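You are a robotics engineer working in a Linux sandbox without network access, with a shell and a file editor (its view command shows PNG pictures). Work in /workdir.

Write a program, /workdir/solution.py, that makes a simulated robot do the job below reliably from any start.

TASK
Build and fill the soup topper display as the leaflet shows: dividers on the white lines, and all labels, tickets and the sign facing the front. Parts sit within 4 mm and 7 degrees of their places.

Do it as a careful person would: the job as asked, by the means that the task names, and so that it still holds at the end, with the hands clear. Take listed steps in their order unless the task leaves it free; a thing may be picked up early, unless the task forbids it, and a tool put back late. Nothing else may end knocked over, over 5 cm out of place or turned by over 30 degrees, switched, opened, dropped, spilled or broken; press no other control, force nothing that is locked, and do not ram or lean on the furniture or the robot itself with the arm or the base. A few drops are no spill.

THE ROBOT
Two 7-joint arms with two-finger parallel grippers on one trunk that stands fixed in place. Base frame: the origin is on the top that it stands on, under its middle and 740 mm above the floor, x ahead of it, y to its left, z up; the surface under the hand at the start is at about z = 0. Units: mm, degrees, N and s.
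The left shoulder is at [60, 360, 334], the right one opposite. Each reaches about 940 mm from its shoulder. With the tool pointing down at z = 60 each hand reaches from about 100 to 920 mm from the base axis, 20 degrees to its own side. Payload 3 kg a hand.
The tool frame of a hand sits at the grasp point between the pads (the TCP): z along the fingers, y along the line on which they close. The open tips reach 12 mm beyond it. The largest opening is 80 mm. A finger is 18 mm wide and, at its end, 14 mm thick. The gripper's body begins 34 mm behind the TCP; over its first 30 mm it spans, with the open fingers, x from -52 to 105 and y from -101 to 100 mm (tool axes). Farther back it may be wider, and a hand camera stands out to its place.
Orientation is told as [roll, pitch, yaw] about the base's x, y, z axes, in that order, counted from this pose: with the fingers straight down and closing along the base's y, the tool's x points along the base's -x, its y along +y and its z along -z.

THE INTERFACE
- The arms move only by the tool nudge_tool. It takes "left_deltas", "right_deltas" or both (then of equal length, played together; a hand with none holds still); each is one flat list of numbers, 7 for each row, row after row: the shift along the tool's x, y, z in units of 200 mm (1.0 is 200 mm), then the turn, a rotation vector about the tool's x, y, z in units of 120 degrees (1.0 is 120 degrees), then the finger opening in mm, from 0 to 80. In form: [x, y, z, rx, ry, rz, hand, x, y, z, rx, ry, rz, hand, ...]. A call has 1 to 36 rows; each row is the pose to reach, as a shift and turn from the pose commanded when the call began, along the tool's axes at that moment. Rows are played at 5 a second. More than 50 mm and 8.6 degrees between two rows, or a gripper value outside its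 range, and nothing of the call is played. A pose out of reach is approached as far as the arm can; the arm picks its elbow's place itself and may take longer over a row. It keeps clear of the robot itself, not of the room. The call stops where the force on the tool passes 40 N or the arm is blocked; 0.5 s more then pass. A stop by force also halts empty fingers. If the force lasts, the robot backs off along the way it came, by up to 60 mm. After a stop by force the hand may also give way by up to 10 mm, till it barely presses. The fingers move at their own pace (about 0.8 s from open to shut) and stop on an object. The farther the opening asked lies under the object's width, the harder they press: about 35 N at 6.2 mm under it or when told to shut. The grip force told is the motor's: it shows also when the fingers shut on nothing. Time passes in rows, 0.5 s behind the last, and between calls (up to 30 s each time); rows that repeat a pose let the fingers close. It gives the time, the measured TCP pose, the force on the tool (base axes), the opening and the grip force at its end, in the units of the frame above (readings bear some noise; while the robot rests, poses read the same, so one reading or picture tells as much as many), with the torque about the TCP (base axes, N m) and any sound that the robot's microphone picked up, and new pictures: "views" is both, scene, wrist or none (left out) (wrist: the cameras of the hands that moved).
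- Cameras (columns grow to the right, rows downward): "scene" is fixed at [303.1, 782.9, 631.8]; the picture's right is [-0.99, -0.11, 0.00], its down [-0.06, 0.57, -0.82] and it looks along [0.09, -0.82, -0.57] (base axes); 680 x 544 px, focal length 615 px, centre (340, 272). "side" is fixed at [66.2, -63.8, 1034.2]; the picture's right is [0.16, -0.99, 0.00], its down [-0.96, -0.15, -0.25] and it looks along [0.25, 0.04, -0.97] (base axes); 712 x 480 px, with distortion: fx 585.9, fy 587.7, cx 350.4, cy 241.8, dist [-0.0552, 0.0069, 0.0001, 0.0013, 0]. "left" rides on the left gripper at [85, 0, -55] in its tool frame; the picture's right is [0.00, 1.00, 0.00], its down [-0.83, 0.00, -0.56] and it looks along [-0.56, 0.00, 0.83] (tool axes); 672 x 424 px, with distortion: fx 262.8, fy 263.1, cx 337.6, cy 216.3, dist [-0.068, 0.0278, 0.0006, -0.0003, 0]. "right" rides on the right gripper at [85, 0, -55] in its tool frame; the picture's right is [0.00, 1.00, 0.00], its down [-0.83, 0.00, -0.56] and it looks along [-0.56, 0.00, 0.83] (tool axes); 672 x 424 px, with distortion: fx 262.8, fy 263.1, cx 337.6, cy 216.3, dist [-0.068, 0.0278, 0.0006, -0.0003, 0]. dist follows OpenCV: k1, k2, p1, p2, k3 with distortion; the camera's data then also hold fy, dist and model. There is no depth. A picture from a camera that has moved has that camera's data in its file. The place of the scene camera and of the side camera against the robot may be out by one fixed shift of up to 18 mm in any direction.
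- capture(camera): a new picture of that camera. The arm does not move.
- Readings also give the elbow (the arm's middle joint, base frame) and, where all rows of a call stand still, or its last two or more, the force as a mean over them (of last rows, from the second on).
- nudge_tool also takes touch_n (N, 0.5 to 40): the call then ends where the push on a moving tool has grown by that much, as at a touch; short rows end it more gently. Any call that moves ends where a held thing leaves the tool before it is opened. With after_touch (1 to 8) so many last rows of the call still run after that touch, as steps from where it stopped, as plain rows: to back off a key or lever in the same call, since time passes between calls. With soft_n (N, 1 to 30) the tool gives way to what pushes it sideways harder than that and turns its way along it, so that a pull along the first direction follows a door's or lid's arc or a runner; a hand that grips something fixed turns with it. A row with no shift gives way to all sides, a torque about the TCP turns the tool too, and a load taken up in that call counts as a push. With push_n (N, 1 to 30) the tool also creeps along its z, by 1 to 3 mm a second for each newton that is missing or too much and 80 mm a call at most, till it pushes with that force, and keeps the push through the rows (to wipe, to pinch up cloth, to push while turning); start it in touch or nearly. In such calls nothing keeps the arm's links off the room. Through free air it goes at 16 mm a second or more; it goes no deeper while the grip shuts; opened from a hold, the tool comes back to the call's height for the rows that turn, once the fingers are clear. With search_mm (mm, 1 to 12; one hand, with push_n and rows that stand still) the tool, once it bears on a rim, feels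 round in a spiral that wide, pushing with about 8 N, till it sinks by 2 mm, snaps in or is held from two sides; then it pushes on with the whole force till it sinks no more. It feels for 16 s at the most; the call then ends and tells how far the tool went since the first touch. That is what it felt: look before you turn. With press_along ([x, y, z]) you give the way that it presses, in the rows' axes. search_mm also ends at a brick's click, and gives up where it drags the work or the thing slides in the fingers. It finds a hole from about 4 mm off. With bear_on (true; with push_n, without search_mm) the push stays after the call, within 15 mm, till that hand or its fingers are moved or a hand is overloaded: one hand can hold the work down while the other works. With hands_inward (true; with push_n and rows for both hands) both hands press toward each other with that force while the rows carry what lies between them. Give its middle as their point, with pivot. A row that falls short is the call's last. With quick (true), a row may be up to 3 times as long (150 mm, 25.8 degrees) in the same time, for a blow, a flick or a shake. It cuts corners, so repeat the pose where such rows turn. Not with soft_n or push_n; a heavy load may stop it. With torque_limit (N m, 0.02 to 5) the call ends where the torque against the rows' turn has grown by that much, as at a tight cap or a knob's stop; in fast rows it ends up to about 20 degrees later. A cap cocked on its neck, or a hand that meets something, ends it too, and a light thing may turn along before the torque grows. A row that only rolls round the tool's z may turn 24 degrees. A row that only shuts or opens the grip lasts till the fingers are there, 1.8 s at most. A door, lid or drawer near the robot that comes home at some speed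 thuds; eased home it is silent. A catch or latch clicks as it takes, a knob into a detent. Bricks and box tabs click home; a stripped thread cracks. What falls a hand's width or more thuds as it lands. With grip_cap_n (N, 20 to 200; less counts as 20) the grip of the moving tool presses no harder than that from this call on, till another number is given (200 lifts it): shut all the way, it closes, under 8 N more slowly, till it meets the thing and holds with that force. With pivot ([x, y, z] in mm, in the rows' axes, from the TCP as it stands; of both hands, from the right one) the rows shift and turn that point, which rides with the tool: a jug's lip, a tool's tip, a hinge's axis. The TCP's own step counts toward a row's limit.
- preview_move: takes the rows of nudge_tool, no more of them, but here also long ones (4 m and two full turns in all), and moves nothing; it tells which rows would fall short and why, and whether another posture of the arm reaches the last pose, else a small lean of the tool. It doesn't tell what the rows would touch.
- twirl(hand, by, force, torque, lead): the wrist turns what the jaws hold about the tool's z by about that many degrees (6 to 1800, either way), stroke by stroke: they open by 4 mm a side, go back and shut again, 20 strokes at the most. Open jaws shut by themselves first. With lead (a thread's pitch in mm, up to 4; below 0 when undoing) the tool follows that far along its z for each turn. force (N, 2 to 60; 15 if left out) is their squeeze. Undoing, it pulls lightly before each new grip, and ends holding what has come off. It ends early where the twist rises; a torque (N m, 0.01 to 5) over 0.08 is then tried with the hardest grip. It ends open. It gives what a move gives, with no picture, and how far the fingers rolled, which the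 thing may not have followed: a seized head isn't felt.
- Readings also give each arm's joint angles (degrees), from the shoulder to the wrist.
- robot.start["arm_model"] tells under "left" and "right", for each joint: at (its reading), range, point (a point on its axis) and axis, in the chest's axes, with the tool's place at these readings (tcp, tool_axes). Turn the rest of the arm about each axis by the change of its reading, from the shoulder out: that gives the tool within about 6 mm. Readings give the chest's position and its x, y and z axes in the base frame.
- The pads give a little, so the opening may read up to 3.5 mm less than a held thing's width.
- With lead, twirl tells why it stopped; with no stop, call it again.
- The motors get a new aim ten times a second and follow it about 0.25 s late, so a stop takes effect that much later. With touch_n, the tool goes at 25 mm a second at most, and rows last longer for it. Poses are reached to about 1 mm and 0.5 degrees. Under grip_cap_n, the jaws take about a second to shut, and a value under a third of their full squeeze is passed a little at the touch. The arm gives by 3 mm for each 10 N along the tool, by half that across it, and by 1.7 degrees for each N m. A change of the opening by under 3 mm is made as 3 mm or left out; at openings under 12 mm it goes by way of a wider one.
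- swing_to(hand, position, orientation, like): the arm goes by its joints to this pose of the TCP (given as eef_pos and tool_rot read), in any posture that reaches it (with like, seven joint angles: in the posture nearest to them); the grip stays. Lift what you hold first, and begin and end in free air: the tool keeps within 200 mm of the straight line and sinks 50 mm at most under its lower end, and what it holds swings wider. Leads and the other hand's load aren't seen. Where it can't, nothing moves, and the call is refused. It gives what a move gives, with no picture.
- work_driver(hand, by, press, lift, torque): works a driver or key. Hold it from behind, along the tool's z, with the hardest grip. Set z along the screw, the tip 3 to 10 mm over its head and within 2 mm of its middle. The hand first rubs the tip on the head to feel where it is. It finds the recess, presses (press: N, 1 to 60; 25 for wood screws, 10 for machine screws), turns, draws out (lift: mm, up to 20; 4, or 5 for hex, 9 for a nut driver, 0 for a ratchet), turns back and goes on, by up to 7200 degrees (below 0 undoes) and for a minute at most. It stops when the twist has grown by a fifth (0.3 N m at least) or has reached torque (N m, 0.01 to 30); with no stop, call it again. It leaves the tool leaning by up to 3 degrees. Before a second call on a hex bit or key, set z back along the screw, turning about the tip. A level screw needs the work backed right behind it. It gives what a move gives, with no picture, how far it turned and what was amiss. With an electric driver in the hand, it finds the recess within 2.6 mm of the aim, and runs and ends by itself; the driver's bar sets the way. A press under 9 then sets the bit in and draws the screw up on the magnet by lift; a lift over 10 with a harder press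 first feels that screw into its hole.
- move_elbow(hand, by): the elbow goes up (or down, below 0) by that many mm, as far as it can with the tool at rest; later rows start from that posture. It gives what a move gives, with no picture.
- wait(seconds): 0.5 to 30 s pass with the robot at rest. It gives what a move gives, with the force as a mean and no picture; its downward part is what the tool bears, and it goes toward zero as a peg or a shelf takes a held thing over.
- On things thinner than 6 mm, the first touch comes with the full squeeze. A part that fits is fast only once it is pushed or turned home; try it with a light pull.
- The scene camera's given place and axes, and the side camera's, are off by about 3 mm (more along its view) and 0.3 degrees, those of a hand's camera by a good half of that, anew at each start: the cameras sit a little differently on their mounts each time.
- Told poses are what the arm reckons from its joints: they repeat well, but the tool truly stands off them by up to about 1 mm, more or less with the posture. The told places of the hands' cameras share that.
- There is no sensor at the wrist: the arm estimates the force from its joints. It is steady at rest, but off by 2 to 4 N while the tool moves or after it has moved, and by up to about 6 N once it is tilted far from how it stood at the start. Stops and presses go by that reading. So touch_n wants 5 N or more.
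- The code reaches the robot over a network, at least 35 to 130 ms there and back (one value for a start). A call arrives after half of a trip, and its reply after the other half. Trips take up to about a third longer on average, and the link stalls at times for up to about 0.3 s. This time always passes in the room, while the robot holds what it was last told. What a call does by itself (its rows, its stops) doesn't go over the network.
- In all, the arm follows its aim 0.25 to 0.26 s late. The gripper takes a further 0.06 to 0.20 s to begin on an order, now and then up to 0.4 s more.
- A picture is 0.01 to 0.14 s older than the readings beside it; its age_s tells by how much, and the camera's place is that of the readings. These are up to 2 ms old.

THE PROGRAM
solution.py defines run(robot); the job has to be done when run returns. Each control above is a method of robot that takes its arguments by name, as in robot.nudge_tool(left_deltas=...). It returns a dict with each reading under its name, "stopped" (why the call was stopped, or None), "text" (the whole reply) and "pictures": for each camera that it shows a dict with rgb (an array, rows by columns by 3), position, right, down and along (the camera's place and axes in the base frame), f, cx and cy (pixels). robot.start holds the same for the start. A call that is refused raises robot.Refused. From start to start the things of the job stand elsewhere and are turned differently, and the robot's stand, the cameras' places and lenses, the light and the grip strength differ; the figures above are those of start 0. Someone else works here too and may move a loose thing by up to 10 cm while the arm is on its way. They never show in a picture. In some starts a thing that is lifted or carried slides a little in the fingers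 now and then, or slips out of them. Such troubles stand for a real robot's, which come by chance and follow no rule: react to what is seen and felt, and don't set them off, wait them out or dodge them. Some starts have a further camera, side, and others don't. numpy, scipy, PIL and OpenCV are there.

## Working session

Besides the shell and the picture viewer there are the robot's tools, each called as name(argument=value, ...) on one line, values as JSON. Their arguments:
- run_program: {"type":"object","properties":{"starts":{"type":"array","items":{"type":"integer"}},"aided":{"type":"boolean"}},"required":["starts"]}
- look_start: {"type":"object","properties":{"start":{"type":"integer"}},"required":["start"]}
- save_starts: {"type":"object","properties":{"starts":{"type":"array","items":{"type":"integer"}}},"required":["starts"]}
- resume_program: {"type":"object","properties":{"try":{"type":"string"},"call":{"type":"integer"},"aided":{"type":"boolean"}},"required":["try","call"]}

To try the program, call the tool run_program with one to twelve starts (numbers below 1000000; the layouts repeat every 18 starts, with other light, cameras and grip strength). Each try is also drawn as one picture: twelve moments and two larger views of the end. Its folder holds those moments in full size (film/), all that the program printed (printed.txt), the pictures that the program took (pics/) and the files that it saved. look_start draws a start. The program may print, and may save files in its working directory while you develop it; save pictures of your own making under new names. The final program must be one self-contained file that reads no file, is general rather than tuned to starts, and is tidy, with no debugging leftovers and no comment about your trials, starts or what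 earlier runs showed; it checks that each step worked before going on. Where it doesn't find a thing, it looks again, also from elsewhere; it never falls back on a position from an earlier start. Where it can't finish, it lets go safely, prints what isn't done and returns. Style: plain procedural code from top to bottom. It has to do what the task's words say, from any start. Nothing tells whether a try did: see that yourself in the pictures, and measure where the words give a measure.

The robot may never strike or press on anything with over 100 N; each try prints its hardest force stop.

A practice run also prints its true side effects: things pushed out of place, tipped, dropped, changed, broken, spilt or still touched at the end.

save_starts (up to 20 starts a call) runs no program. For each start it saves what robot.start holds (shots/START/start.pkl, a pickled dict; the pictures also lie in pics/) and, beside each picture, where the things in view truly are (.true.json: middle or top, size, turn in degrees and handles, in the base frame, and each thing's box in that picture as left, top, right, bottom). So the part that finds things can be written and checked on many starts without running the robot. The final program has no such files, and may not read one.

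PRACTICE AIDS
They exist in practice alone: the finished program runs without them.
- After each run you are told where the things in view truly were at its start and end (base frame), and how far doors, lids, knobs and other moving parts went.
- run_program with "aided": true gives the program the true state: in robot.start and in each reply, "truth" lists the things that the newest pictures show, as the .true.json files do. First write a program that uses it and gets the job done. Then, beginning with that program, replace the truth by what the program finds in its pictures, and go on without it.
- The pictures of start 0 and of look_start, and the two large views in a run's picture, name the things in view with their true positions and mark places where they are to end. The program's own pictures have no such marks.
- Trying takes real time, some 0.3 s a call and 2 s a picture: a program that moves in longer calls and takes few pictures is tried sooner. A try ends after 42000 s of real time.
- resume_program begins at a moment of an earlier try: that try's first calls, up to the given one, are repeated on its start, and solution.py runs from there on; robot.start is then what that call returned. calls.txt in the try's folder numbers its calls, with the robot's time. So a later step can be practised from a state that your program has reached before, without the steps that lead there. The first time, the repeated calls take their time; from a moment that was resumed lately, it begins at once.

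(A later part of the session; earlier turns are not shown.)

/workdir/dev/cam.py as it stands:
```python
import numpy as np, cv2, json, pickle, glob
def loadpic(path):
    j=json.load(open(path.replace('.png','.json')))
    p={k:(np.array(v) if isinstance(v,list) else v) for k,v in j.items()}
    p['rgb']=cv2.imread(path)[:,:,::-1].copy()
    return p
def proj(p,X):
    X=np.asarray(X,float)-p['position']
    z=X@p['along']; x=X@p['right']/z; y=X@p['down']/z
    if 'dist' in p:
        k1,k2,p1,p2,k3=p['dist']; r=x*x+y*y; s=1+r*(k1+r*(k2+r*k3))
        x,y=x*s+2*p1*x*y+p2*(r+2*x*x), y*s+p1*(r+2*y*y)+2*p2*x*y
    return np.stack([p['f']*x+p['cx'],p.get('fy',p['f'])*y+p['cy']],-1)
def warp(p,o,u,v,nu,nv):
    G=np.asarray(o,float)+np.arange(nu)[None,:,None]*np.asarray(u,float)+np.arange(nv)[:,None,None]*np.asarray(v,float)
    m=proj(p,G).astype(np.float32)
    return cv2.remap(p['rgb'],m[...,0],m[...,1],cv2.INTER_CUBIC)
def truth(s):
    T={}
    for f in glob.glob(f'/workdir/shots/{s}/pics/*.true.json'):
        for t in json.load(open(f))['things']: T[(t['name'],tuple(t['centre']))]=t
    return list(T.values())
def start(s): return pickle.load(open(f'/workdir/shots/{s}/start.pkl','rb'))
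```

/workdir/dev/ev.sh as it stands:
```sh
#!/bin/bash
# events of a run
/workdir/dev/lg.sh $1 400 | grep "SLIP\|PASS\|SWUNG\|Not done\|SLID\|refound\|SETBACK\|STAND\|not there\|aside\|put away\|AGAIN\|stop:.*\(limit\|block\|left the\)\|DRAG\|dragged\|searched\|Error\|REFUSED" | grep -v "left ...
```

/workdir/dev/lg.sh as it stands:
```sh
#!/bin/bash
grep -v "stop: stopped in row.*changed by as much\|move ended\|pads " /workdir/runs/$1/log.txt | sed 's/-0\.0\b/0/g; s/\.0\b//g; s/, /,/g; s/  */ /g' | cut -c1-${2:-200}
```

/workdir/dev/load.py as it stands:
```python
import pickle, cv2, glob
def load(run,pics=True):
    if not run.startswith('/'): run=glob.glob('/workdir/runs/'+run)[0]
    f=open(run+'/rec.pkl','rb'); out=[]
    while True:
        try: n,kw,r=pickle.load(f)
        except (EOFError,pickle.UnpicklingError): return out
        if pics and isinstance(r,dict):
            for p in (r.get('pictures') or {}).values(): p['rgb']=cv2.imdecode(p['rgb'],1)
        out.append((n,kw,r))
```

View /workdir/runs/027_start36/film.png

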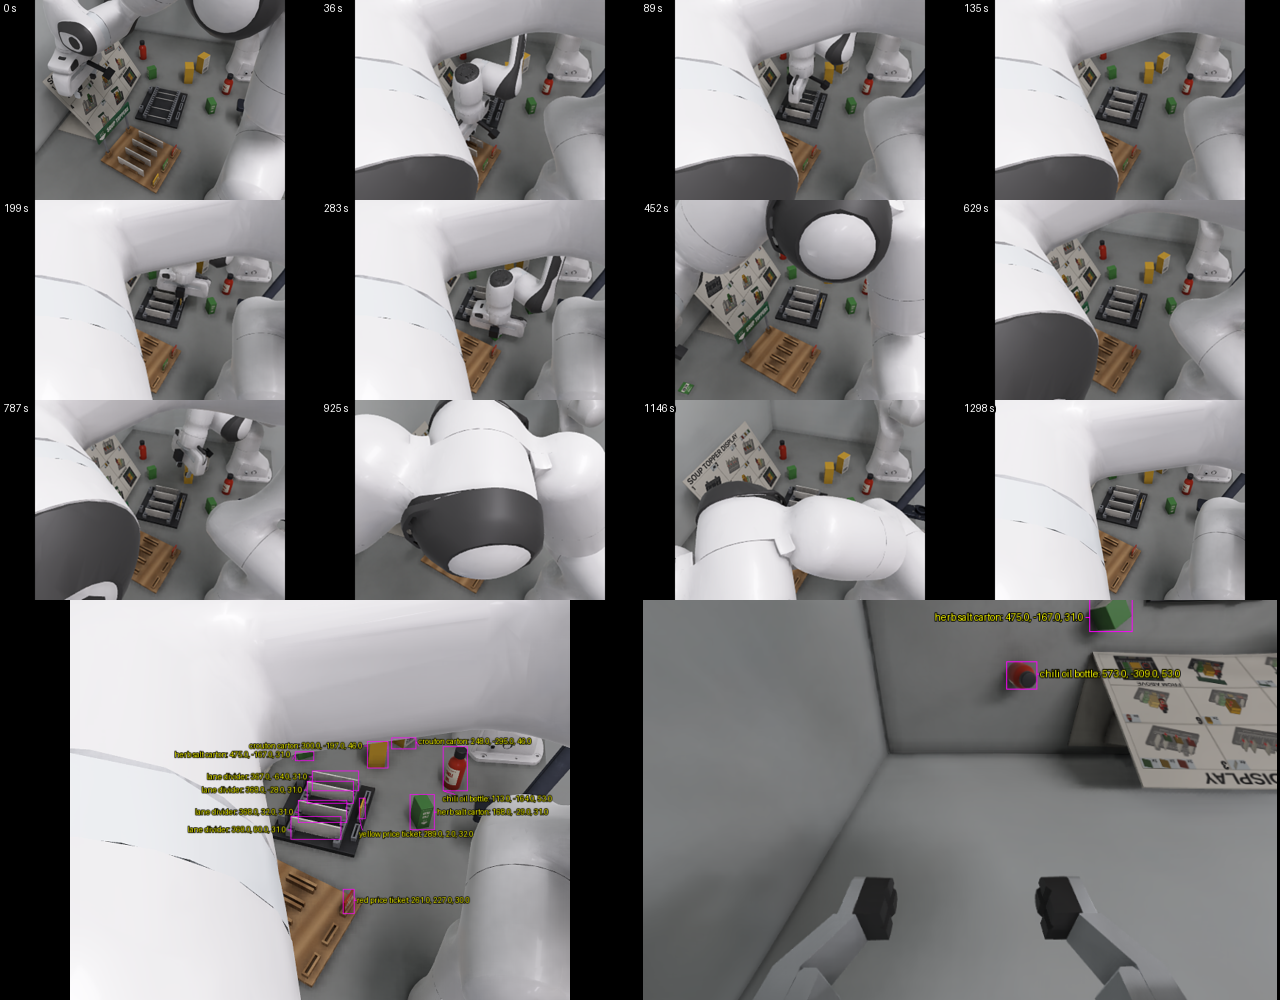

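```bash
cd /workdir && dev/lg.sh 027_start36 190 | awk -F'[][]' '$2>=206 && $2<=315' | head -70
```

```text
[206] base [367.9,8.6,-0.7] 0 support 0.87 swell -0.09
[206] block [370.5,265.8,0.6] -13.6 support 0.82 swell -1.06
[206] might be [273.9,141.9,2.7] up [-1,0,0] support 0.92 match 0.95 2841 print -0.014 sunk 0 score 1.93 ERR [-0.1,0.9,0.7] 101 tilt 90.1/90
[206] might be [273.9,141.9,2.7] up [-1,0,0] support 0.92 match 0.95 2841 print -0.014 sunk 0 score 1.93 ERR [-0.1,0.9,0.7] 101.7 tilt 90.1/90
[206] might be [273.9,141.9,2.7] up [1,0,0] support 0.92 match 0.95 2841 print 0.063 sunk 0 score 1.62 ERR [-0.1,0.9,0.7] -78.1 tilt 90.1/90
[206] might be [273.9,141.9,2.7] up [-1,0,0] support 0.92 match 0.95 2841 print 0.038 sunk 0 score 1.73 ERR [-0.1,0.9,0.7] 101 tilt 89.9/90
[206] might be [273.9,141.9,2.7] up [1,0,0] support 0.92 match 0.95 2841 print 0.063 sunk 0 score 1.62 ERR [-0.1,0.9,0.7] -77.5 tilt 89.9/90
[206] might be [270.5,142.6,-1.2] up [-1,0,0.2] support 0.46 match 0.81 2697 print 0.044 sunk 6 score 0.79 ERR [-3.5,1.6,-3.2] 91.5 tilt 76.4/90
[206] might be [270.5,142.6,-1.2] up [1,0,0.2] support 0.46 match 0.81 2699 print 0.124 sunk 7 score 0.42 ERR [-3.5,1.6,-3.2] -90.1 tilt 76.5/90
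[206] might be [270.5,142.6,-1.2] up [-1,0,-0.2] support 0.46 match 0.81 2699 print 0.074 sunk 7 score 0.60 ERR [-3.5,1.6,-3.2] 90 tilt 103.5/90
[206] might be [270.5,142.6,-1.2] up [1,0,-0.2] support 0.48 match 0.81 2697 print 0.124 sunk 6 score 0.50 ERR [-3.5,1.6,-3.2] -89.4 tilt 103.6/90
[206] might be [274.2,141.9,2] up [-0.1,-0.8,-0.6] support 0.47 match 0.87 1863 print 0.085 sunk 22 score -0.54 ERR [0.2,0.9,0] -53.9 tilt 128.1/90
[206] might be [274.2,141.9,2] up [0.1,0.8,-0.6] support 0.47 match 0.87 1863 print 0.108 sunk 22 score -0.70 ERR [0.2,0.9,0] 126.2 tilt 128.1/90
[206] might be [274.2,141.9,2] up [-0.1,0.8,0.6] support 0.48 match 0.87 1864 print 0.088 sunk 21 score -0.50 ERR [0.2,0.9,0] -53.8 tilt 51.9/90
[206] might be [274.2,141.9,2] up [0.1,-0.8,0.6] support 0.47 match 0.87 1864 print 0.119 sunk 22 score -0.64 ERR [0.2,0.9,0] 126.2 tilt 51.9/90
[206] might be [465.6,196.1,124.4] up [-0.4,0.9,0.1] support 0.32 match 0.88 935 print 0.000 sunk 0 score 1.20 ERR [191.6,55.1,122.4] 105.4 tilt 83.9/90
[206] might be [465.6,196,124.4] up [0.4,-0.9,0.1] support 0.32 match 0.87 937 print 0.000 sunk 0 score 1.19 ERR [191.6,55,122.4] -74.6 tilt 84/90
[206] might be [465.7,196.1,124.4] up [-0.4,-0.9,-0.1] support 0.32 match 0.87 936 print 0.000 sunk 0 score 1.19 ERR [191.7,55.1,122.4] 105.4 tilt 96.2/90
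[206] might be [465.6,196,124.4] up [0.4,0.9,-0.1] support 0.32 match 0.87 937 print 0.000 sunk 0 score 1.19 ERR [191.6,55,122.4] -74.6 tilt 96/90
[206] might be [467.7,198.6,128.3] up [0.4,0,0.9] support 0.46 match 0.83 938 print 0.000 sunk 0 score 1.31 ERR [193.7,57.6,126.3] -74.7 tilt 21.4/90
[206] might be [467.8,198.7,128.3] up [-0.4,0,0.9] support 0.46 match 0.83 938 print 0.000 sunk 0 score 1.31 ERR [193.8,57.7,126.3] 105.3 tilt 21.4/90
[206] might be [467.7,198.6,128.3] up [0.4,0,-0.9] support 0.46 match 0.83 939 print 0.000 sunk 0 score 1.27 ERR [193.7,57.6,126.3] -74.7 tilt 158.6/90
[206] might be [467.8,198.7,128.3] up [-0.4,0,-0.9] support 0.46 match 0.83 938 print 0.000 sunk 0 score 1.27 ERR [193.8,57.7,126.3] 105.3 tilt 158.6/90
[206] refound green ticket [273.9,141.9,2.7] up [-1,0,0] None ERR [-0.1,0.9,0.7] 101.7 tilt 90.1/90
[210] arm cannot follow right [302,65.2,181.3] [164,5,-102,143,-10,40,109] -298
[213] base [368.3,8.6,-1] -0.1 support 0.94 swell -0.07
[213] base [367.8,7.8,-1.2] -0.1 support 0.89 swell -0.06
[213] STAND UP green ticket
[213] try green ticket left [273.9,141.9,16.6,0,30,-28.3] [273.9,141.9,166.6,0,30,-28.3] width 40 cost 328.2 room 0.4
[214] unwound [46,5,17,136,-20,43,118] [61,5,2,136,-18,42,116] [55,5,7,136,-18,42,117] room 30
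[217] unwound [-4,-34,-36,130,-20,79,7] [-49,-26,0,131,0,75,-10] [-49,-26,-1,131,0,75,-10] room 30
[221] green ticket [284.8,159.3,1.7] 47.4 support 1.00 match 0.70 3041 ERR [1.2,0.8,-0.4] 166.4 tilt 90.2/90
[225] gripped 38.7 42.4 [-2.4,1.7,2.5]
[226] arm cannot follow right [486.7,-236.6,384.3] [45,-34,-25,148,-36,45,11] -472.1
[226] arm cannot follow right [502.8,-262.8,432.8] [46,-34,-26,139,-31,56,7] -472.1
[226] arm cannot follow right [437.8,-26.5,252.5] [100,-22,-63,147,-129,25,87] -345.3
[226] arm cannot follow right [477.1,-35.2,307.3] [36,-9,-6,151,-42,-2,4] -339.3
[226] arm cannot follow right [525.2,-294.9,417.3] [47,-31,-32,136,-28,55,-5] -469.4
[226] arm cannot follow right [525.2,-294.9,444] [47,-32,-32,133,-27,59,-5] -471.2
[226] arm cannot follow right [485.7,-66.9,231.8] [116,-31,-91,146,-44,13,-41] -477
[226] arm cannot follow right [532.9,-244.8,421.7] [50,-31,-32,139,-29,44,-11] -470.9
[226] arm cannot follow right [533.6,-296.9,417.3] [48,-31,-35,136,-25,53,-17] -472.9
[226] arm cannot follow right [533.6,-296.9,444] [49,-31,-34,132,-24,57,-17] -474.7
[226] arm cannot follow right [547.2,-255.7,389.8] [53,-28,-39,140,-24,39,-28] -470.2
[226] arm cannot follow right [547.2,-255.7,425.4] [53,-30,-38,136,-23,44,-28] -475.9
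[226] arm cannot follow right [541.8,-294.3,417.3] [51,-30,-38,134,-22,52,-29] -474.9
[226] arm cannot follow right [541.8,-294.3,444] [51,-31,-37,131,-22,56,-29] -476.6
[226] arm cannot follow right [559.6,-258.3,393.8] [57,-27,-44,137,-17,41,-44] -471.6
[226] arm cannot follow right [559.6,-258.3,428.1] [57,-29,-42,133,-17,46,-44] -476.1
[226] arm cannot follow right [502,-262.9,399.9] [45,-33,-26,143,-35,50,9] -469.7
[226] arm cannot follow right [502,-262.9,431.9] [46,-35,-25,140,-34,55,7] -473.7
[226] arm cannot follow right [435.8,-26.7,250.3] [97,-14,-58,146,-141,23,105] -352.9
[226] arm cannot follow right [478.4,-44.6,309.7] [60,-10,-30,150,-43,0,-1] -342.2
[226] arm cannot follow right [464.7,-70.3,266.9] [132,-1,-118,162,-58,-29,-15] -355.9
[226] arm cannot follow right [532.1,-245.3,420.6] [49,-32,-32,141,-32,42,-11] -473.9
[226] arm cannot follow right [524.7,-295.4,416.6] [46,-32,-32,138,-30,53,-5] -471.4
[226] arm cannot follow right [524.7,-295.4,443.2] [47,-32,-31,134,-29,57,-5] -473.4
[226] arm cannot follow right [547.7,-288,417.3] [54,-29,-41,133,-19,52,-40] -476.6
[226] arm cannot follow right [547.7,-288,444] [54,-30,-40,130,-19,56,-40] -478.1
[226] arm cannot follow right [533.3,-297.5,416.6] [48,-31,-35,137,-27,51,-17] -475.6
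[226] arm cannot follow right [533.3,-297.5,443.2] [48,-32,-34,134,-26,55,-17] -477.7
[226] arm cannot follow right [546.8,-256.5,388.8] [53,-29,-40,142,-27,36,-28] -474
[226] arm cannot follow right [553.4,-277,433.8] [51,-29,-37,134,-25,48,-24] -470.2
[226] arm cannot follow right [559.7,-259.2,392.8] [57,-28,-45,138,-20,38,-45] -477.2
[226] arm cannot follow right [564.2,-277.1,435.2] [54,-28,-41,132,-20,48,-38] -471.4
[226] arm cannot follow right [541.9,-295,416.6] [51,-31,-38,136,-24,50,-29] -478.4
[226] arm cannot follow right [541.9,-295,443.2] [51,-32,-37,133,-23,54,-29] -480.4
[226] arm cannot follow right [554.5,-305.1,427] [51,-28,-40,131,-21,54,-35] -468.9
[226] arm cannot follow right [554.5,-305.1,450.3] [52,-29,-39,128,-20,57,-35] -470
[226] put away green ticket [605,484.2,6.5] 54.5
```

```bash
cd /workdir && dev/ev.sh 027_start38 150 | tail -n +61 | grep -v "put away" | head -50; echo; dev/ev.sh 027_start43 150 | grep -v "put away" | head -70
```

```text
[674] refound green ticket [582.1,439,3.9] up [1,0,0] None ERR [0.1,1,1.9] -131 tilt 89.6/90
[683] STAND UP green ticket
[716] refound green ticket [529.6,464.4,3.8] up [1,0,0] None ERR [-0.4,0.4,1.8] -101.4 tilt 89.9/90
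[724] STAND UP green ticket
[756] refound green ticket [604,439.9,3.8] up [1,0,0] None ERR [0,0.9,1.8] -74.6 tilt 89.8/90
[763] STAND UP green ticket
[776] stop 4 (left hand): the held thing left the tool; the commanded pose is now the measured one
[776] SLIP green ticket [532.8,483.1,31.1] 0
[779] SWUNG left [-8,0,-4,139,0,39,-12] [8,2,10,118,0,59,19]
[810] refound green ticket [593.2,445.1,4] up [1,0,0] None ERR [0.2,1.1,2] -74.6 tilt 89.6/90
[810] STAND UP green ticket
[844] refound green ticket [529.7,464.4,3.9] up [1,0,0] None ERR [-0.3,0.4,1.9] -75.4 tilt 89.7/90
[853] STAND UP green ticket
[887] refound green ticket [579,439.7,3.6] up [1,0,0] None ERR [0,0.7,1.6] -110.5 tilt 89.5/90
[894] STAND UP green ticket
[927] refound green ticket [529.5,464.2,3.6] up [1,0,0] None ERR [-0.5,1.2,1.6] -118.2 tilt 89.8/90
[935] STAND UP green ticket
[967] refound green ticket [603.4,440,3.9] up [1,0,0] None ERR [0.4,1,1.9] -78.5 tilt 89.8/90
[973] STAND UP green ticket
[1006] refound green ticket [529.3,464.1,4] up [1,0,0] None ERR [0.3,1.1,2] -80.6 tilt 89.8/90
[1014] STAND UP green ticket
[1048] refound green ticket [579.5,439.4,3.9] up [1,0,0] None ERR [0.5,1.4,1.9] -125.1 tilt 89.5/90
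[1056] STAND UP green ticket
[1061] SETBACK the green ticket is not where it was
[1092] refound green ticket [632.2,365.1,4.1] up [1,0,0] None ERR [0.2,1.1,2.1] -117.4 tilt 88.9/90
[1092] STAND UP green ticket
[1123] refound green ticket [605.8,440.3,3.8] up [1,0,0] None ERR [-0.2,1.3,1.8] -83.5 tilt 89.9/90
[1129] STAND UP green ticket
[1162] refound green ticket [529.2,464.6,3.8] up [1,0,0] None ERR [0.2,0.6,1.8] -72.4 tilt 89.7/90
[1170] STAND UP green ticket
[1204] refound green ticket [579.2,439.2,3.8] up [1,0,0] None ERR [0.2,1.2,1.8] -135.6 tilt 89.6/90
[1211] STAND UP green ticket
[1244] refound green ticket [528.8,464.2,3.5] up [1,0,0] None ERR [-0.2,1.2,1.5] -94.3 tilt 89.9/90
[1251] STAND UP green ticket
[1283] refound green ticket [604.7,440.2,3.7] up [1,0,0] None ERR [-0.3,1.2,1.7] -61.2 tilt 89.7/90
[1289] STAND UP green ticket
[1323] refound green ticket [529.2,464.6,3.8] up [1,0,0] None ERR [0.2,0.6,1.8] -113.7 tilt 89.7/90

[141] SLIP yellow ticket [326.6,189.9,39.9] 16.6
[173] refound yellow ticket [348.6,248.7,12] up [-1,0,0] None ERR [-0.4,0.7,0] 28.2 tilt 88.9/90
[173] STAND UP yellow ticket
[176] DRAG yellow ticket right [348.6,248.7,22.8,0,0,0] [348.6,293.7,22.8,0,0,0]
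[179] dragged [350,293.1,25.1,-0.1,-0.1,0.2] [-1.3,-5.9,7.9]
[196] refound yellow ticket [349.6,292.4,12.4] up [-1,0,0] None ERR [-0.4,0.4,0.4] 13.9 tilt 87.9/90
[204] STAND UP yellow ticket
[209] DRAG yellow ticket left [353.1,290.4,26,0,20,-30] [373.8,367.6,26,0,20,-30]
[212] dragged [374.8,367.1,23.5,-0.2,19.9,-29.9] [-0.4,-4.1,-0.6]
[228] refound yellow ticket [367.5,357.3,7.7] up [-0.9,-0.3,0] None ERR [0.5,0.3,0.7] -86.9 tilt 89/90
[236] STAND UP yellow ticket
[250] SETBACK the yellow ticket cannot be set down
[255] SWUNG right [32,46,40,90,-43,26,-166] [4,-12,6,144,1,48,9]
[259] held yellow ticket 1 ERR [-2.1,2.2,2] 127.6 tilt 90.3/89 SLID [-1,3,0]
[261] held yellow ticket 2 ERR [-2.4,1.8,2.2] 128.9 tilt 90.3/89 SLID [-1,3,0]
[284] refound yellow ticket [655.8,-335.6,2.8] up [-1,0,0] None ERR [-0.2,0.4,0.8] -4.6 tilt 88/90
[291] STAND UP yellow ticket
[307] PASS yellow ticket right [400,-8.4,215,56.4,-24.3,14.9] [400.6,9.4,225,-51.8,35.6,24.9]
[344] refound yellow ticket [319.6,325.1,30] up [0,0,1] block ERR [0.6,0.1,0] -0.1 tilt 1.4/0
[382] aside: crouton carton [247.1,-66.5,0]
[441] SLIP red ticket [338.9,56,40.6] 16.6
[459] refound red ticket [309.3,82.4,9.1] up [-0.9,0,0.3] None ERR [-0.7,0.4,1.1] -1.2 tilt 70.7/71
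[459] STAND UP red ticket
[472] held red ticket 1 ERR [-2.1,0.3,3.3] -1.3 tilt 70.8/78 SLID [0,4,-6]
[474] held red ticket 2 ERR [-2.2,-0.5,3.6] -1.3 tilt 70.8/78 SLID [0,4,-6]
[498] refound red ticket [658,-334.6,3.1] up [-1,0,0] None ERR [0,0.4,1.1] -155.3 tilt 91.7/90
[505] STAND UP red ticket
[522] PASS red ticket right [406.2,-6.2,216,53.4,-8.3,65.9] [393.1,5.5,222.9,35.1,-43.2,-76]
[557] refound red ticket [480.5,437.3,20.4] up [0,0,1] None ERR [0.5,0.3,0.4] -0.5 tilt 0.6/0
[628] REFUSED swing_to it found no way there; nothing moved
[630] stop 9 (left hand): the held thing left the tool; the commanded pose is now the measured one
[630] SLIP herb carton [284.2,-231.3,123.8] 8.6
[663] REFUSED swing_to it found no way there; nothing moved
[671] refound herb carton [223.5,-184,20.2] up [-1,0,0] None ERR [0.5,0,0.2] -127.7 tilt 90.2/90
[671] STAND UP herb carton
[686] SLIP herb carton [505.9,-274.3,134.7] 42.1
[719] refound herb carton [464.3,-187.6,14.2] up [0,-1,0] None ERR [0.3,0.4,0.2] -0.1 tilt 90.2/90
[719] STAND UP herb carton
[740] PASS herb carton left [392.1,11.6,205.7,0.4,-28.2,-60.3] [406.3,-13.3,234,0.6,52,-59.6]
[753] stop 10 (right hand): the held thing left the tool; the commanded pose is now the measured one
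[753] SLIP herb carton [502.4,-179.8,132.6] 19.4
[756] SWUNG right [26,0,-4,138,2,44,21] [4,-12,5,144,1,47,9]
[774] refound herb carton [540.2,-188.4,14.4] up [0,-1,0] None ERR [0.2,0.6,0.4] 0.2 tilt 89.8/90
[774] STAND UP herb carton
[788] PASS herb carton right [394.7,-10.8,285.7,0.1,-27.7,59.5] [408.9,13.6,313.5,0.1,52.4,59.8]
[825] refound herb carton [480.2,440.5,31.2] up [0,0,1] None ERR [0.2,0.5,0.2] -0.8 tilt 0.1/0
[918] held chili bottle 1 ERR [0.2,0.4,7.1] -0.2 tilt 0.1/1 SLID [-2,9,1]
[920] held chili bottle 2 ERR [0.7,0.5,7.7] -0.3 tilt 0.2/1 SLID [-2,9,1]
[948] SLIP chili bottle [450.7,-215.6,124.1] 38.9
[981] refound chili bottle [513.6,-318,20.5] up [1,0.2,0] None ERR [-0.4,1,0.5] -90 tilt 89.8/90
[981] STAND UP chili bottle
[1017] refound chili bottle [403.5,-311.2,52.2] up [0,0,1] None ERR [0.5,0.8,-0.8] 0.3 tilt 0.1/0
```

```bash
cd /workdir && cat dev/p5_room.py; cat dev/t59.py
```

```text
# ---------------------------------------------------------------- keeping clear of things

SAG = 12.0  # a load may hang this much lower than it is known to


def hand_bounds(opening):
    """Boxes around the hand in the tool frame, each with the margin that it keeps."""
    rows = [(-22, 22, -101, 101, -80, -34, 5), (-31, 31, -101, 101, -112, -65, 5),  # body
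            (-52, -20, -18, 18, -82, -45, 3), (72, 112, -20, 20, -85, -48, 5), (25, 95, -14, 14, -115, -70, 5),
            (-46, 46, -90, 90, -155, -110, 5), (-52, 52, -52, 52, -290, -150, 5)]  # wrist
    for side in (1, -1):
        for x, y0, y1, z0, z1 in ((9, 0, 14, -8, 12), (10, 2, 20, -21, -8), (11, 6, 26, -34, -21)):
            rows.append((-x, x, *sorted(side * (opening / 2 + y) for y in (y0, y1)), z0, z1, 1))
    return np.array(rows, float)


@lru_cache
def hand_model(opening):
    """The hand as a thing, for the other one to keep clear of."""
    return model(None, (160, 200, 300), [box(*row[:6].reshape(3, 2), step=6) for row in hand_bounds(opening)])


def box_distance(points, bounds):
    """Distance of each box from each point; below 0 inside."""
    bounds = np.float32(bounds)
    x, y, z = [np.maximum(bounds[:, 2 * k, None] - along, along - bounds[:, 2 * k + 1, None])
               for k, along in enumerate(np.float32(points.T))]
    outside = np.sqrt(np.maximum(x, 0) ** 2 + np.maximum(y, 0) ** 2 + np.maximum(z, 0) ** 2)
    return outside + np.minimum(np.maximum(np.maximum(x, y), z), 0)


def points_within(scene, pose, low, high):
    """The scene's points that lie in a box, in the frame of the pose, and the things that they belong to."""
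    x, y, z = local = pose[:3, :3].T @ scene.points.T - (pose[:3, 3] @ pose[:3, :3])[:, None]
    near = (x > low[0]) & (x < high[0]) & (y > low[1]) & (y < high[1]) & (z > low[2]) & (z < high[2])
    return local[:, near].T, scene.owners[near]


def forearm(cell, hand, tool):
    """Points along the forearm, with the elbow up."""
    joint, axis = apply(tool, (0, 0, -207)), tool[:3, 2]
    back = cell.shoulder[hand] + (0, 0, 300) - joint
    wrist = joint + 88 * unit(back - axis * (back @ axis))
    out = wrist - cell.shoulder[hand]
    length = np.linalg.norm(out)
    along = np.clip((length ** 2 + 327 ** 2 - 393 ** 2) / (2 * length), -327, 327)
    up = unit(np.array([0, 0, 1.0]) - unit(out) * unit(out)[2])
    elbow = cell.shoulder[hand] + unit(out) * along + up * np.sqrt(327 ** 2 - along ** 2)
    return wrist + np.outer((0, 0.2, 0.4), elbow - wrist)


def obstacles(cell, *but, more=()):
    """The surface points of all that stands about, and the thing that each belongs to."""
    things = [*others(cell, *but), *more]
    points = np.vstack([apply(thing.pose, thing.kind.cloud) for thing in things])
    owners = np.repeat(np.arange(len(things)), [len(thing.kind.cloud) for thing in things])
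    tall = (points[:, 2] > 110) & np.array([thing.kind is not ARM_FOOT for thing in things])[owners]
    return Record(things=things, points=np.asfortranarray(points), owners=owners, tall=points[tall], tall_owners=owners[tall])


def load_room(scene, kind, pose):
    """How far a thing at that pose is from all else."""
    points = points_within(scene, pose, *span(kind.middle, kind.size + 60))[0]
    floor = apply(pose, np.vstack([solid.corners for solid in kind.solids]))[:, 2].min()
    return min(floor, box_distance(points, kind.bounds).min(initial=30))


def hand_room(cell, scene, hand, tool, opening):
    """How much room the hand has to each thing of the scene, and last to the bench and its walls."""
    bounds = hand_bounds(opening)
    room = np.full(len(scene.things) + 1, 30.0)
    points, owners = points_within(scene, tool, (-85, -135, -320), (145, 135, 45))
    np.minimum.at(room, owners, (box_distance(points, bounds) - bounds[:, 6:]).min(0))
    np.minimum.at(room, scene.tall_owners, cdist(forearm(cell, hand, tool), scene.tall).min(0) - 68)
    middles = apply(tool, (bounds[:, 0:6:2] + bounds[:, 1:6:2]) / 2)
    halves = (bounds[:, 1:6:2] - bounds[:, 0:6:2]) / 2 @ np.abs(tool[:3, :3]).T + bounds[:, 6:]
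    (_, back), (right, _) = bench(cell)
    room[-1] = min(30, (middles - halves)[:, 2].min(), back - 8 - (middles + halves)[:, 0].max(),
                   (middles - halves)[:, 1].min() - right - 8)
    return room


def foot_room(cell, tool):
    """How far a hand's body and camera are from the axis of the nearer arm's foot."""
    feet = np.array([(*shoulder[:2], tool[2, 3] - back * tool[2, 2])
                     for shoulder in cell.shoulder.values() for back in (50, 100)])
    if np.linalg.norm(feet - tool[:3, 3], axis=1).min() > 280:
        return 150.0
    return float(box_distance((feet - tool[:3, 3]) @ tool[:3, :3], hand_bounds(0)[:4]).min())


def hands_clear(still, opening, tool, other_opening):
    """Whether a hand can come straight in to a tool pose, and the still one then draw straight back."""
    bounds, cloud = hand_bounds(other_opening), hand_model(round(opening)).cloud
    for back, other_back in ((0, 0), (0, 20), (0, 45), (20, 0), (45, 0)):
        local = np.linalg.inv(tool @ frame((0, 0, -other_back))) @ still @ frame((0, 0, -back))
        if (box_distance(apply(local, cloud), bounds) - bounds[:, 6:]).min() < 2:
            return False
    return True


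def room_at(cell, scene, hand, station, opening, load=None):
    """The least room of the hand and of its load, which is a kind and its pose in the tool."""
    tool = tool_at(station)
    room = hand_room(cell, scene, hand, tool, opening).min()
    return room if load is None else min(room, load_room(scene, load[0], raised(tool @ load[1], -SAG / 2)))


def safe_height(cell):
    """How high an empty hand travels: higher while a thing may be anywhere."""
    return 190 if any(thing.pose is None for thing in cell.things) else 140


def pushed_out(cell, hand, station, reach):
    """The station moved away from the mast and the arms' feet, to where the hand can turn freely."""
    station, own, other = np.array(station, float), cell.shoulder[hand][:2], cell.shoulder[OTHER[hand]][:2]
    for centre, least, most in [(np.zeros(2), 200, None), (other, 250, None), (own, reach, 730)] * 3:
        away = station[:2] - centre
        station[:2] = centre + unit(away) * np.clip(np.linalg.norm(away), least, most)
    return station


def bowed(cell, hand, start, end, reach=330):
    """Stations from near one station to near another, which keep at least that reach from the shoulder."""
    start, end = [pushed_out(cell, hand, station, reach) for station in (start, end)]
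    return [pushed_out(cell, hand, start + (end - start) * k / 3, reach) for k in range(4)]


def route(cell, scene, hand, start, end, opening, load=None, reach=330):
    """The lowest clear way from one station to another, as stations without the first; or None."""
    ends = [room_at(cell, scene, hand, station, opening, load) for station in (start, end)]
    if ends[1] < -3:
        return None
    far = np.linalg.norm(start[:3] - end[:3]) > 60 or np.abs(start[3:] - end[3:]).max() > 20
    lowest = max(min(start[2], end[2]), safe_height(cell) if load is None and far else 0)
    for height in lowest + np.array([0, 15, 30, 50, 75, 100, 135, 175, 220, 280]):
        ups = [np.r_[station[:2], max(station[2], height), station[3:]] for station in (start, end)]
        middle = bowed(cell, hand, *ups, reach) if far else ups
        for way in ([*middle, end], [ups[0], *middle, ups[1], end]):
            for station in between([start, *way], 14, 7):
                needed = min(12, *(min(room - 1, 4) + max(0, np.linalg.norm(station[:2] - at[:2]) - 15) / 5
                                   for room, at in zip(ends, (start, end))))
                if room_at(cell, scene, hand, station, opening, load) < needed:
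                    break
            else:
                return way
    return None


def unwind(cell, hand, room):
    """Bring an arm that has wound itself up back to a posture with its elbow up, in swings that the room allows."""
    arm, third = cell.arm[hand], np.eye(7)[2]
    for _ in range(4):
        now = joints_now(cell, hand)
        tool, angles = arm_pose(arm, now)[0], now
        while abs(angles[2]) > 3:
            trial = joints_for(cell, hand, angles - 3 * third * np.sign(angles), tool, 1 - third)
            if (trial is None or np.abs(trial - arm.limits).min() < min(2, np.abs(now - arm.limits).min())
                    or np.dot(gap(tool, arm_pose(arm, (trial + now) / 2)[0]), (1, 3)) > room - 8):
                break
            angles = trial
        if abs(angles[2] - now[2]) > 12:
            with suppress(cell.robot.Refused):
                cell.readings = cell.robot.swing_to(hand=hand, position=cell.readings[hand + "_eef_pos"],
                                                    orientation=cell.readings[hand + "_tool_rot"], like=angles.tolist())
            follow_load(cell, hand)
            log("   unwound", np.int32(now), np.int32(angles), np.int32(joints_now(cell, hand)), "room", room)  #dev
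        if abs(joints_now(cell, hand)[2] - now[2]) < 6:
            break


def surroundings(cell, hand):
    """What a hand has to keep clear of, how wide its fingers stand, and its load."""
    thing, other = held_by(cell, hand), OTHER[hand]
    beside = new_thing("hand", hand_model(round(cell.readings[other + "_grip_width"])), tool_now(cell, other))
    return (obstacles(cell, thing, more=[] if cell.parked[other] else [beside]),
            max(cell.opening[hand], cell.readings[hand + "_grip_width"]), thing and (thing.kind, thing.in_tool))


def way_to(cell, hand, end, onward=()):
    """A clear way that the arm can follow, with what it holds, to a station and on through others; or None."""
    if any(np.linalg.norm(end - vain) < 8 for vain in cell.stopped[hand]):
        return None
    scene, opening, load = surroundings(cell, hand)
    if cell.parked[OTHER[hand]]:
        unwind(cell, hand, room_at(cell, scene, hand, station_now(cell, hand), opening, load))
    for reach in (330, 450, 550):
        way = route(cell, scene, hand, station_now(cell, hand), end, opening, load, reach)
        if way is not None and in_reach(cell, hand, [*way, *onward]):
            return way
    return None


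def swing_home(cell, hand):
    """Take an arm that has no way on back to its first posture by its joints, rising till that swing is clear."""
    arm, start = cell.arm[hand], cell.robot.start
    for _ in range(4):
        (scene, opening, load), now = surroundings(cell, hand), joints_now(cell, hand)
        poses = [arm_pose(arm, now + (arm.at - now) * share) for share in np.linspace(0, 1, 30)]
        if all(room_at(cell, scene, hand, station_of(cell, hand, tool), opening, load) > 15
               and joints[3, 1] > elbow_limit(cell, hand) for tool, _, joints in poses):
            cell.readings = cell.robot.swing_to(hand=hand, position=start[hand + "_eef_pos"],
                                                orientation=start[hand + "_tool_rot"], like=arm.at.tolist())
            cell.parked[hand] = False
            follow_load(cell, hand)
            log("  SWUNG", hand, np.int32(now), np.int32(joints_now(cell, hand)))  #dev
            return
        higher = station_now(cell, hand) + (0, 0, 60, 0, 0, 0)
        if not (higher[2] < 480 and room_at(cell, scene, hand, higher, opening, load) > 5
                and in_reach(cell, hand, [higher]) and move(cell, hand, [higher])):
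            return


def travel(cell, hand, end, onward=()):
    """Take the hand, with what it holds, to a station, but only if it can then go on through the onward ones."""
    way = way_to(cell, hand, np.array(end, float), onward)
    if way is None:
        raise NoWay("there is no clear way for the " + hand + " hand")
    if not move(cell, hand, way, step=30 if held_by(cell, hand) else 45):
        cell.stopped[hand].append(way[-1])
        raise Setback("the " + hand + " hand was stopped on its way")


def park(cell, hand):
    """Take a hand out of the other one's way; an arm that cannot rise at once first goes aside."""
    if not cell.parked[hand]:
        (_, back), (right, _) = bench(cell)
        spots = {"left": (320, 680, 430, 0, 0, 40), "right": (min(600, back - 130), right + 170, 500, 0, 0, 0)}
        try:
            travel(cell, hand, spots[hand])
        except NoWay:
            cell.stopped[hand] = [end for end in cell.stopped[hand] if end[2] < 400]
            travel(cell, hand, (min(540, back - 200), 250 * SIDE[hand], 340, 0, 0, 0))
            travel(cell, hand, spots[hand])
        cell.parked[hand] = True


def take_over(cell, hand):
    park(cell, OTHER[hand])
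    cell.working = hand


def draw_up(cell):
    """Raise hands that are low: straight up, else drawn back along the fingers or away from the robot."""
    for hand in SIDE:
        now, height = station_now(cell, hand), safe_height(cell) + 10
        if now[2] < height - 13:
            up, back = np.r_[now[:2], height, now[3:]], np.r_[apply(tool_at(now), (0, 0, -40)), now[3:]]
            out = pushed_out(cell, hand, up, 400)
            ways = [[up], [back, np.r_[back[:2], up[2:]]], [now + (0, 0, 40, 0, 0, 0), out], [back, out], [back]]
            with suppress(Setback):
                move(cell, hand, next((way for way in ways if in_reach(cell, hand, way)), [up]), 20)
from dry import *
import off
def at(run,n,which='locate'):
    for m,f,cell,v,t in snaps(run,which):
        if m==n: break
    R=Fake(0); R.start=cell.robot.start; R.truth=cell.robot.truth; R.r=cell.readings; cell.robot=R
    return cell,t,R
if __name__=='__main__':
    cell,t,R=at('024_start38',1019); cell.parked['right']=True; cell.working='left'; off.VERB=True
    R.r=cell.readings={**cell.readings,'left_eef_pos':[274.8,118.1,14.9],'left_tool_rot':[0.5,19.6,-66.3]}
    tool=tool_now(cell,'left'); g=min(holds(t),key=lambda g:sum(gap(straightened(t.pose)@g.pose,tool))); print(gap(straightened(t.pose)@g.pose,tool),g.width)
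    R.width=39.3; grasp(cell,'left',t,g,straightened(t.pose)); print(np.round(t.in_tool,2)); print(np.round(straightened(DOWN@t.in_tool,0),2))
    go(cell,'left',raised(tool,24))
    hold=Record(pose=np.linalg.inv(t.in_tool),width=40); print(len(meetings(cell,t,'left',hold,resting_places(cell,t))),len(meetings(cell,t,'left',g,resting_places(cell,t))))
```

```bash
cd /workdir && dev/lg.sh 027_start38 170 | awk -F'[][]' '$2>=683 && $2<=700' | grep -v "might be" | awk 'NR<12 || NR%6==0' | head -40; sed -n 1,200p dev/dry.py | head -90
```

```text
[683] base [369.2,9.3,-0.2] 0.1 support 0.88 swell -0.02
[683] base [369,8.1,-0.9] 0.1 support 0.85 swell -0.01
[683] STAND UP green ticket
[683] try green ticket left [582.1,439,13.6,0,0,-1] [530,464.2,18.5,0,0,-1] width 40 cost 69.2 room 0.6
[684] unwound [62,-15,-15,165,-17,18,24] [50,-15,0,166,-6,17,16] [49,-15,0,166,-6,17,16] room 30
[688] green ticket [582.7,418.8,2.1] -7.4 support 1.00 match 1.00 3086 ERR [1.1,0.8,0.1] -96.4 tilt 89.8/90
[692] gripped 38.9 31.2 [-0.3,-0.1,-0.9]
[694] unwound [13,30,-18,128,24,24,-26] [-7,28,0,129,1,21,-10] [-7,28,0,129,1,22,-10] room 18.3
[697] held green ticket 1 ERR [0.9,0.4,0.2] 140.5 tilt 89.8/90
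[697] off aim [-0.3,-0.1,-0.2,0.2,0.1,-0.1]
[699] lowered: short -4.4 lateral [0.6,-0.1] [-0.2,0.8,0] 38.9
# planner dry run: perfect perception, no physics, rough IK
import off; from off import *
import cam
from scipy.spatial.transform import Rotation as Rot
def fk(m,q):
    T=np.eye(4); ax=[];pt=[]
    for a,p,d in zip(m['axis'],m['point'],np.subtract(q,m['at'])):
        a=np.array(a);p=np.array(p); ax.append(T[:3,:3]@a); pt.append(apply(T,p))
        M=np.eye(4); M[:3,:3]=Rot.from_rotvec(a*d,degrees=True).as_matrix(); M[:3,3]=p-M[:3,:3]@p; T=T@M
    E=np.eye(4); E[:3,:3]=np.array(m['tool_axes']).T; E[:3,3]=m['tcp']; return T@E,np.array(ax),np.array(pt)
def ik(m,q,goal):
    goal=frame((0,0,-334))@goal; lo,hi=np.array(m['range']).T; q=np.array(q,float)
    for it in range(25):
        T,ax,pt=fk(m,q); e=np.r_[goal[:3,3]-T[:3,3],200*Rot.from_matrix(goal[:3,:3]@T[:3,:3].T).as_rotvec()]
        if np.linalg.norm(e)<.5 and it>2: return q,True
        J=np.c_[np.cross(ax,T[:3,3]-pt),200*ax].T; P=J.T@np.linalg.inv(J@J.T+30*np.eye(6))
        g=np.cross(ax,pt[3]-pt)[:,2]*(np.arange(7)<3)/1500-np.radians(np.maximum(0,q-hi+12)-np.maximum(0,lo+12-q))
        q=np.clip(q+np.degrees(np.clip(P@e+(np.eye(7)-P@J)@g*(it<3),-.3,.3)),lo,hi)
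    return q,np.linalg.norm(e)<4
class Fake:
    class Refused(Exception): pass
    def __init__(s,k): s.start=cam.start(k); s.r=dict(s.start); s.truth=None; s.n=0; s.cell=None; s.w={'left':0,'right':0}
    def play(s,kw):
        h='left' if 'left_deltas' in kw else 'right'; T=tool_at([*s.r[h+'_eef_pos'],*s.r[h+'_tool_rot']]); q=s.r[h+'_joint angles']; bad=[]
        for k,row in enumerate(np.reshape(kw[h+'_deltas'],(-1,7))):
            L=np.eye(4); L[:3,3]=row[:3]*200; L[:3,:3]=Rot.from_rotvec(row[3:6]*120,degrees=True).as_matrix(); G=T@L
            q,ok=ik(s.start['arm_model'][h],q,G)
            if not ok: bad.append((k,np.int32(q).tolist()))
        return h,G,q,row[6],bad
    def preview_move(s,**kw):
        bad=s.play(kw)[4]; return {'text':'fall short %s'%bad[:1] if bad else 'ok'}
    def nudge_tool(s,**kw):
        h,G,q,w,bad=s.play(kw); s.n+=1
        if bad: print('   (out of reach',h,np.int32(G[:3,3]),bad[0],')')
        if 'grip_cap_n' in kw: s.w[h]=s.width
        elif w>0: s.w[h]=0
        s.r={**s.r,h+'_eef_pos':G[:3,3],h+'_tool_rot':Rot.from_matrix((G@DOWN)[:3,:3]).as_euler('xyz',degrees=True),h+'_joint angles':q,h+'_grip_width':max(w,s.w[h]),'stopped':None,h+'_elbow':fk(s.start['arm_model'][h],q)[2][3]+(0,0,334)}
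        return s.r
    def swing_to(s,hand,position,orientation,like):
        s.r={**s.r,hand+'_joint angles':np.array(like),hand+'_eef_pos':position,hand+'_tool_rot':orientation}; return s.r
def setup(cell,k):
    T=cam.truth(k); P=lambda t:frame((*t['centre'][:2],0),(0,0,t['yaw']+90)); get=lambda w:[t for t in T if w in t['name']]
    d=get('divider'); base=get('display base') or [{'centre':[{0:368}.get(k,0),8],'yaw':-90}]
    put(cell,cell.base,frame((*BASES[k],0))); cell.bench_middle=np.array(BASES[k],float)
    put(cell,cell.block,frame((*np.mean([t['centre'][:2] for t in d],0),0),(0,0,d[0]['yaw']+90))); put(cell,cell.leaflet,P(get('leaflet')[0]))
    for n in PRODUCTS:
        for th,t in zip([x for x in cell.things if x.name==n],get(n.split()[0])): put(cell,th,P(t))
    parts=[(new_thing('divider',DIVIDER),p) for p in RAILS]+[(new_thing('sign',SIGN),STAND)]
    parts+=[(new_thing(c+' ticket',TICKETS[c]),p) for c,p in zip(('red','green','yellow'),HOLDERS)]
    for th,pl in parts: th.on,th.place=cell.block,pl; put(cell,th,cell.block.pose@pl); cell.things.append(th)
    for th in cell.things:
        if th.pose is None: print('   (no truth for',th.name,')'); put(cell,th,frame((BASES[k][0]+200,BASES[k][1]-450,0)))
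    return True
import json,os
BASES={}
for k in range(18):
    b=[t for t in cam.truth(k) if 'display base' in t['name']]
    BASES[k]=b[0]['centre'][:2] if b else None
BASES.update({int(k):v for k,v in json.load(open('/workdir/dev/bases.json')).items()} if os.path.exists('/workdir/dev/bases.json') else {})
def blind(R,out):
    off.look=lambda c,h:Record(camera=np.eye(4))
    for n in ('locate','locate_load','has_given_way'): setattr(off,n,lambda *a,**kw:0)
    off.locate_carrier=lambda c,v,t:t.pose; off.outline=lambda *a:[]; off.check_around=lambda *a:True
    def pk(cell,plan,f=pick_up):
        g=seat_pose(plan.seat); out.append('%s%s%s/%d%s'%(plan.hand[0].upper(),plan.thing.name[:3],'>lift' if plan.seat.carrier is IN_THE_AIR else '' if plan.seat.carrier is cell.base else '>aside',round(plan.take.stations[2][4]),'e' if plan.grip.width==32 else '')); return f(cell,plan)
    def gr(cell,hand,thing,grip,pose,f=grasp): R.width=grip.width; return f(cell,hand,thing,grip,pose)
    def la(cell,t,b,n,f=look_around):
        w=cell.working; v=f(cell,t,b,n); out.append('(%d views)'%len(v)) if len(v)<n else out.append('(sw)') if w!=cell.working else 0; return v
    def sw(cell,hand,grip,goal,f=slide_with): R.width=17; a=cell.block.pose.copy(); f(cell,hand,grip,goal); R.w[hand]=0; out.append('SLIDE%s%s/%d'%(hand[0],np.int32((cell.block.pose-a)[:2,3]).tolist(),gap(a,cell.block.pose)[1]))
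    off.slide_with=sw; off.pick_up=pk; off.grasp=gr; off.look_around=la
    def rc(cell,*a,f=draw_up): sys.exc_info()[1] and out.append('SETBACK(%s)'%sys.exc_info()[1]); return f(cell,*a)
    if __name__=='__main__': off.draw_up=rc
    off.feel_to=lambda c,h,t,step,force=7,f=feel_to: 0 if step==1 else f(c,h,t,step,force)
if __name__=='__main__':
  off.VERB='v' in sys.argv
  for k in [int(a) for a in sys.argv[1:] if a!='v']:
    R=Fake(k); t0=time.time(); out=[]
    off.take_stock=lambda c:setup(c,k); blind(R,out)
    try: off.run(R)
    except Exception: import traceback; traceback.print_exc()
    print(k,' '.join(out),'%ds'%(time.time()-t0),flush=True)
```

```bash
cd /workdir/dev && grep -l "from dry import" t*.py | tr '\n' ' '; echo; for f in $(grep -l "stand_up\|work(" t*.py); do echo "== $f"; head -c 300 $f; echo; done; cat off.py | head -60; cat par.sh
```

```text
t11.py t21.py t29.py t34.py t35.py t36.py t37.py t47.py t48.py t49.py t59.py 
== t34.py
# dry recovery from a recorded find_anyhow call: RUN:call ... [v]
from dry import *
off.VERB='v' in sys.argv
for a in sys.argv[1:]:
  if a=='v': continue
  run,call=a.split(':')
  for n,f,cell,v,t in snaps(run,'find_anyhow'):
    if n!=int(call): continue
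    V=off.VERB; off.VERB=False; p=find_anyho
import sys,time; sys.path.insert(0,'/workdir/dev')
import glob as _g
for _f in sorted(_g.glob('/workdir/dev/p[0-9]_*.py')): exec(compile(open(_f).read(),_f,'exec'))
from load import load
from cam import truth
def mkcell(start):
    cell=SimpleNamespace(readings=start,grey={},correction={h:np.eye(4) for h in SIDE},mount={},opening={'left':80,'right':80},shoulder={'left':np.array([60,360,334.]),'right':np.array([60,-360,334.])})
    for h in SIDE: cell.mount[h]=np.linalg.inv(tool_now(cell,h))@told_camera(start['pictures'][h])
    cell.base,cell.block,cell.leaflet=new_thing('base',BASE),new_thing('block',BLOCK),new_thing('leaflet',LEAFLET)
    cell.things=[cell.base,cell.block,cell.leaflet,new_thing('mast',MAST,np.eye(4))]+[new_thing('foot',ARM_FOOT,frame((60,y,0))) for y in (360,-360)]
    return cell
def views_of(cell,R):
    V=[]
    for n,kw,r in R:
        if n=='capture': V.append(make_view(cell,kw['camera'],r['pictures'][kw['camera']])); V[-1].truth=r.get('truth')
        elif isinstance(r,dict) and 'left_eef_pos' in r: cell.readings=r
    return V
def yaw(p): return float(np.degrees(np.arctan2(p[1,0],p[0,0])))
def draw(cell,v,things=None,z=2,allc=False):
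    im=cv2.resize(np.clip((v.rgb*v.gain)[...,::-1]*125,0,255).astype(np.uint8),None,fx=z,fy=z,interpolation=cv2.INTER_CUBIC)
    for t in things or others(cell):
        P=t.kind.cloud if t.kind.colour is None else outline(cell,v,t,t.pose)[:,:3]
        for a in project(v,apply(t.pose,P)):
            if abs(a).max()<2000: cv2.circle(im,tuple(np.int32(((a+.5)*z-.5)*16)),12,(255,255,0),-1,cv2.LINE_AA,4)
    return im[::-1,::-1]
def log(*a):
    if VERB: print(*[np.round(x,1).tolist() if isinstance(x,(np.ndarray,float)) else x for x in a])
VERB=False
_src=open('/workdir/dev/rec.py').read(); exec(_src[_src.index('def vec'):_src.index('def _snap')])
KINDS={'base':BASE,'block':BLOCK,'leaflet':LEAFLET,'mast':MAST,'arm foot':ARM_FOOT,'divider':DIVIDER,'sign':SIGN,**PRODUCTS,**{c+' ticket':k for c,k in TICKETS.items()}}
def snaps(run,which=None):
    """yields (call number, function, cell, view, thing) as they stood when the function was called"""
    R=load(run); n=0; start=R[0][2]; rd=start; pic={}; tr=None; shots={}
    for name,kw,r in R[1:]:
        if name.startswith('snap:'):
            if which and name[5:]!=which: continue
            cell=new_cell(SimpleNamespace(start=start,truth=tr)); cell.readings=rd
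            cell.correction,cell.grey,cell.bench_middle=kw['correction'],kw['grey'],kw['bench']
            cell.things=[new_thing(t[0],KINDS[t[0]],t[1]) for t in kw['things']]
            for th,t in zip(cell.things,kw['things']):
                th.on=None if t[2] is None else cell.things[t[2]]; th.place,th.hand,th.in_tool,th.grip=t[3:7]; th.grip=Record(**th.grip) if isinstance(th.grip,dict) else th.grip
                for q,v in t[7].items(): setattr(th,q,v)
            cell.base,cell.block,cell.leaflet=cell.things[:3]; cell.args=kw['args']
            cell.views=[]
            for m,camera in kw.get('views',[]):
                cell.readings=shots[m][1]; cell.views.append(make_view(cell,*list(shots[m][0].items())[0])); cell.views[-1].camera=camera
            cell.readings=rd
            yield n,name[5:],cell,make_view(cell,kw['hand'],pic[kw['hand']]),cell.things[kw['thing']]
        elif isinstance(r,dict):
            n+=1; tr=r.get('truth') or tr
            if name=='capture': pic.update(r['pictures']); shots[n]=(r['pictures'],rd)
            elif 'left_eef_pos' in r: rd=r
def crop(im,view,pts,z=2,m=40):
    H,W=im.shape[:2]; p=(project(view,pts)+.5)*z; p=np.c_[W-p[:,0],H-p[:,1]]
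    a=np.clip(np.int32(p.min(0)-m),0,None); b=np.int32(p.max(0)+m); return im[a[1]:b[1],a[0]:b[0]]
def sheet(name,ims,cols):
    H=max(i.shape[0] for i in ims);W=max(i.shape[1] for i in ims)
    o=np.zeros(((len(ims)+cols-1)//cols*H,cols*W,3),np.uint8)
    for k,i in enumerate(ims): o[k//cols*H:k//cols*H+i.shape[0],k%cols*W:k%cols*W+i.shape[1]]=i
    cv2.imwrite('/workdir/view/'+name+'.png',o)
#!/bin/bash
# par.sh script "args1" "args2" ... : two at a time
s=$1; shift; printf '%s\n' "$@" | OMP_NUM_THREADS=1 N=0 xargs -P2 -I{} sh -c "python3 $s {}"
```

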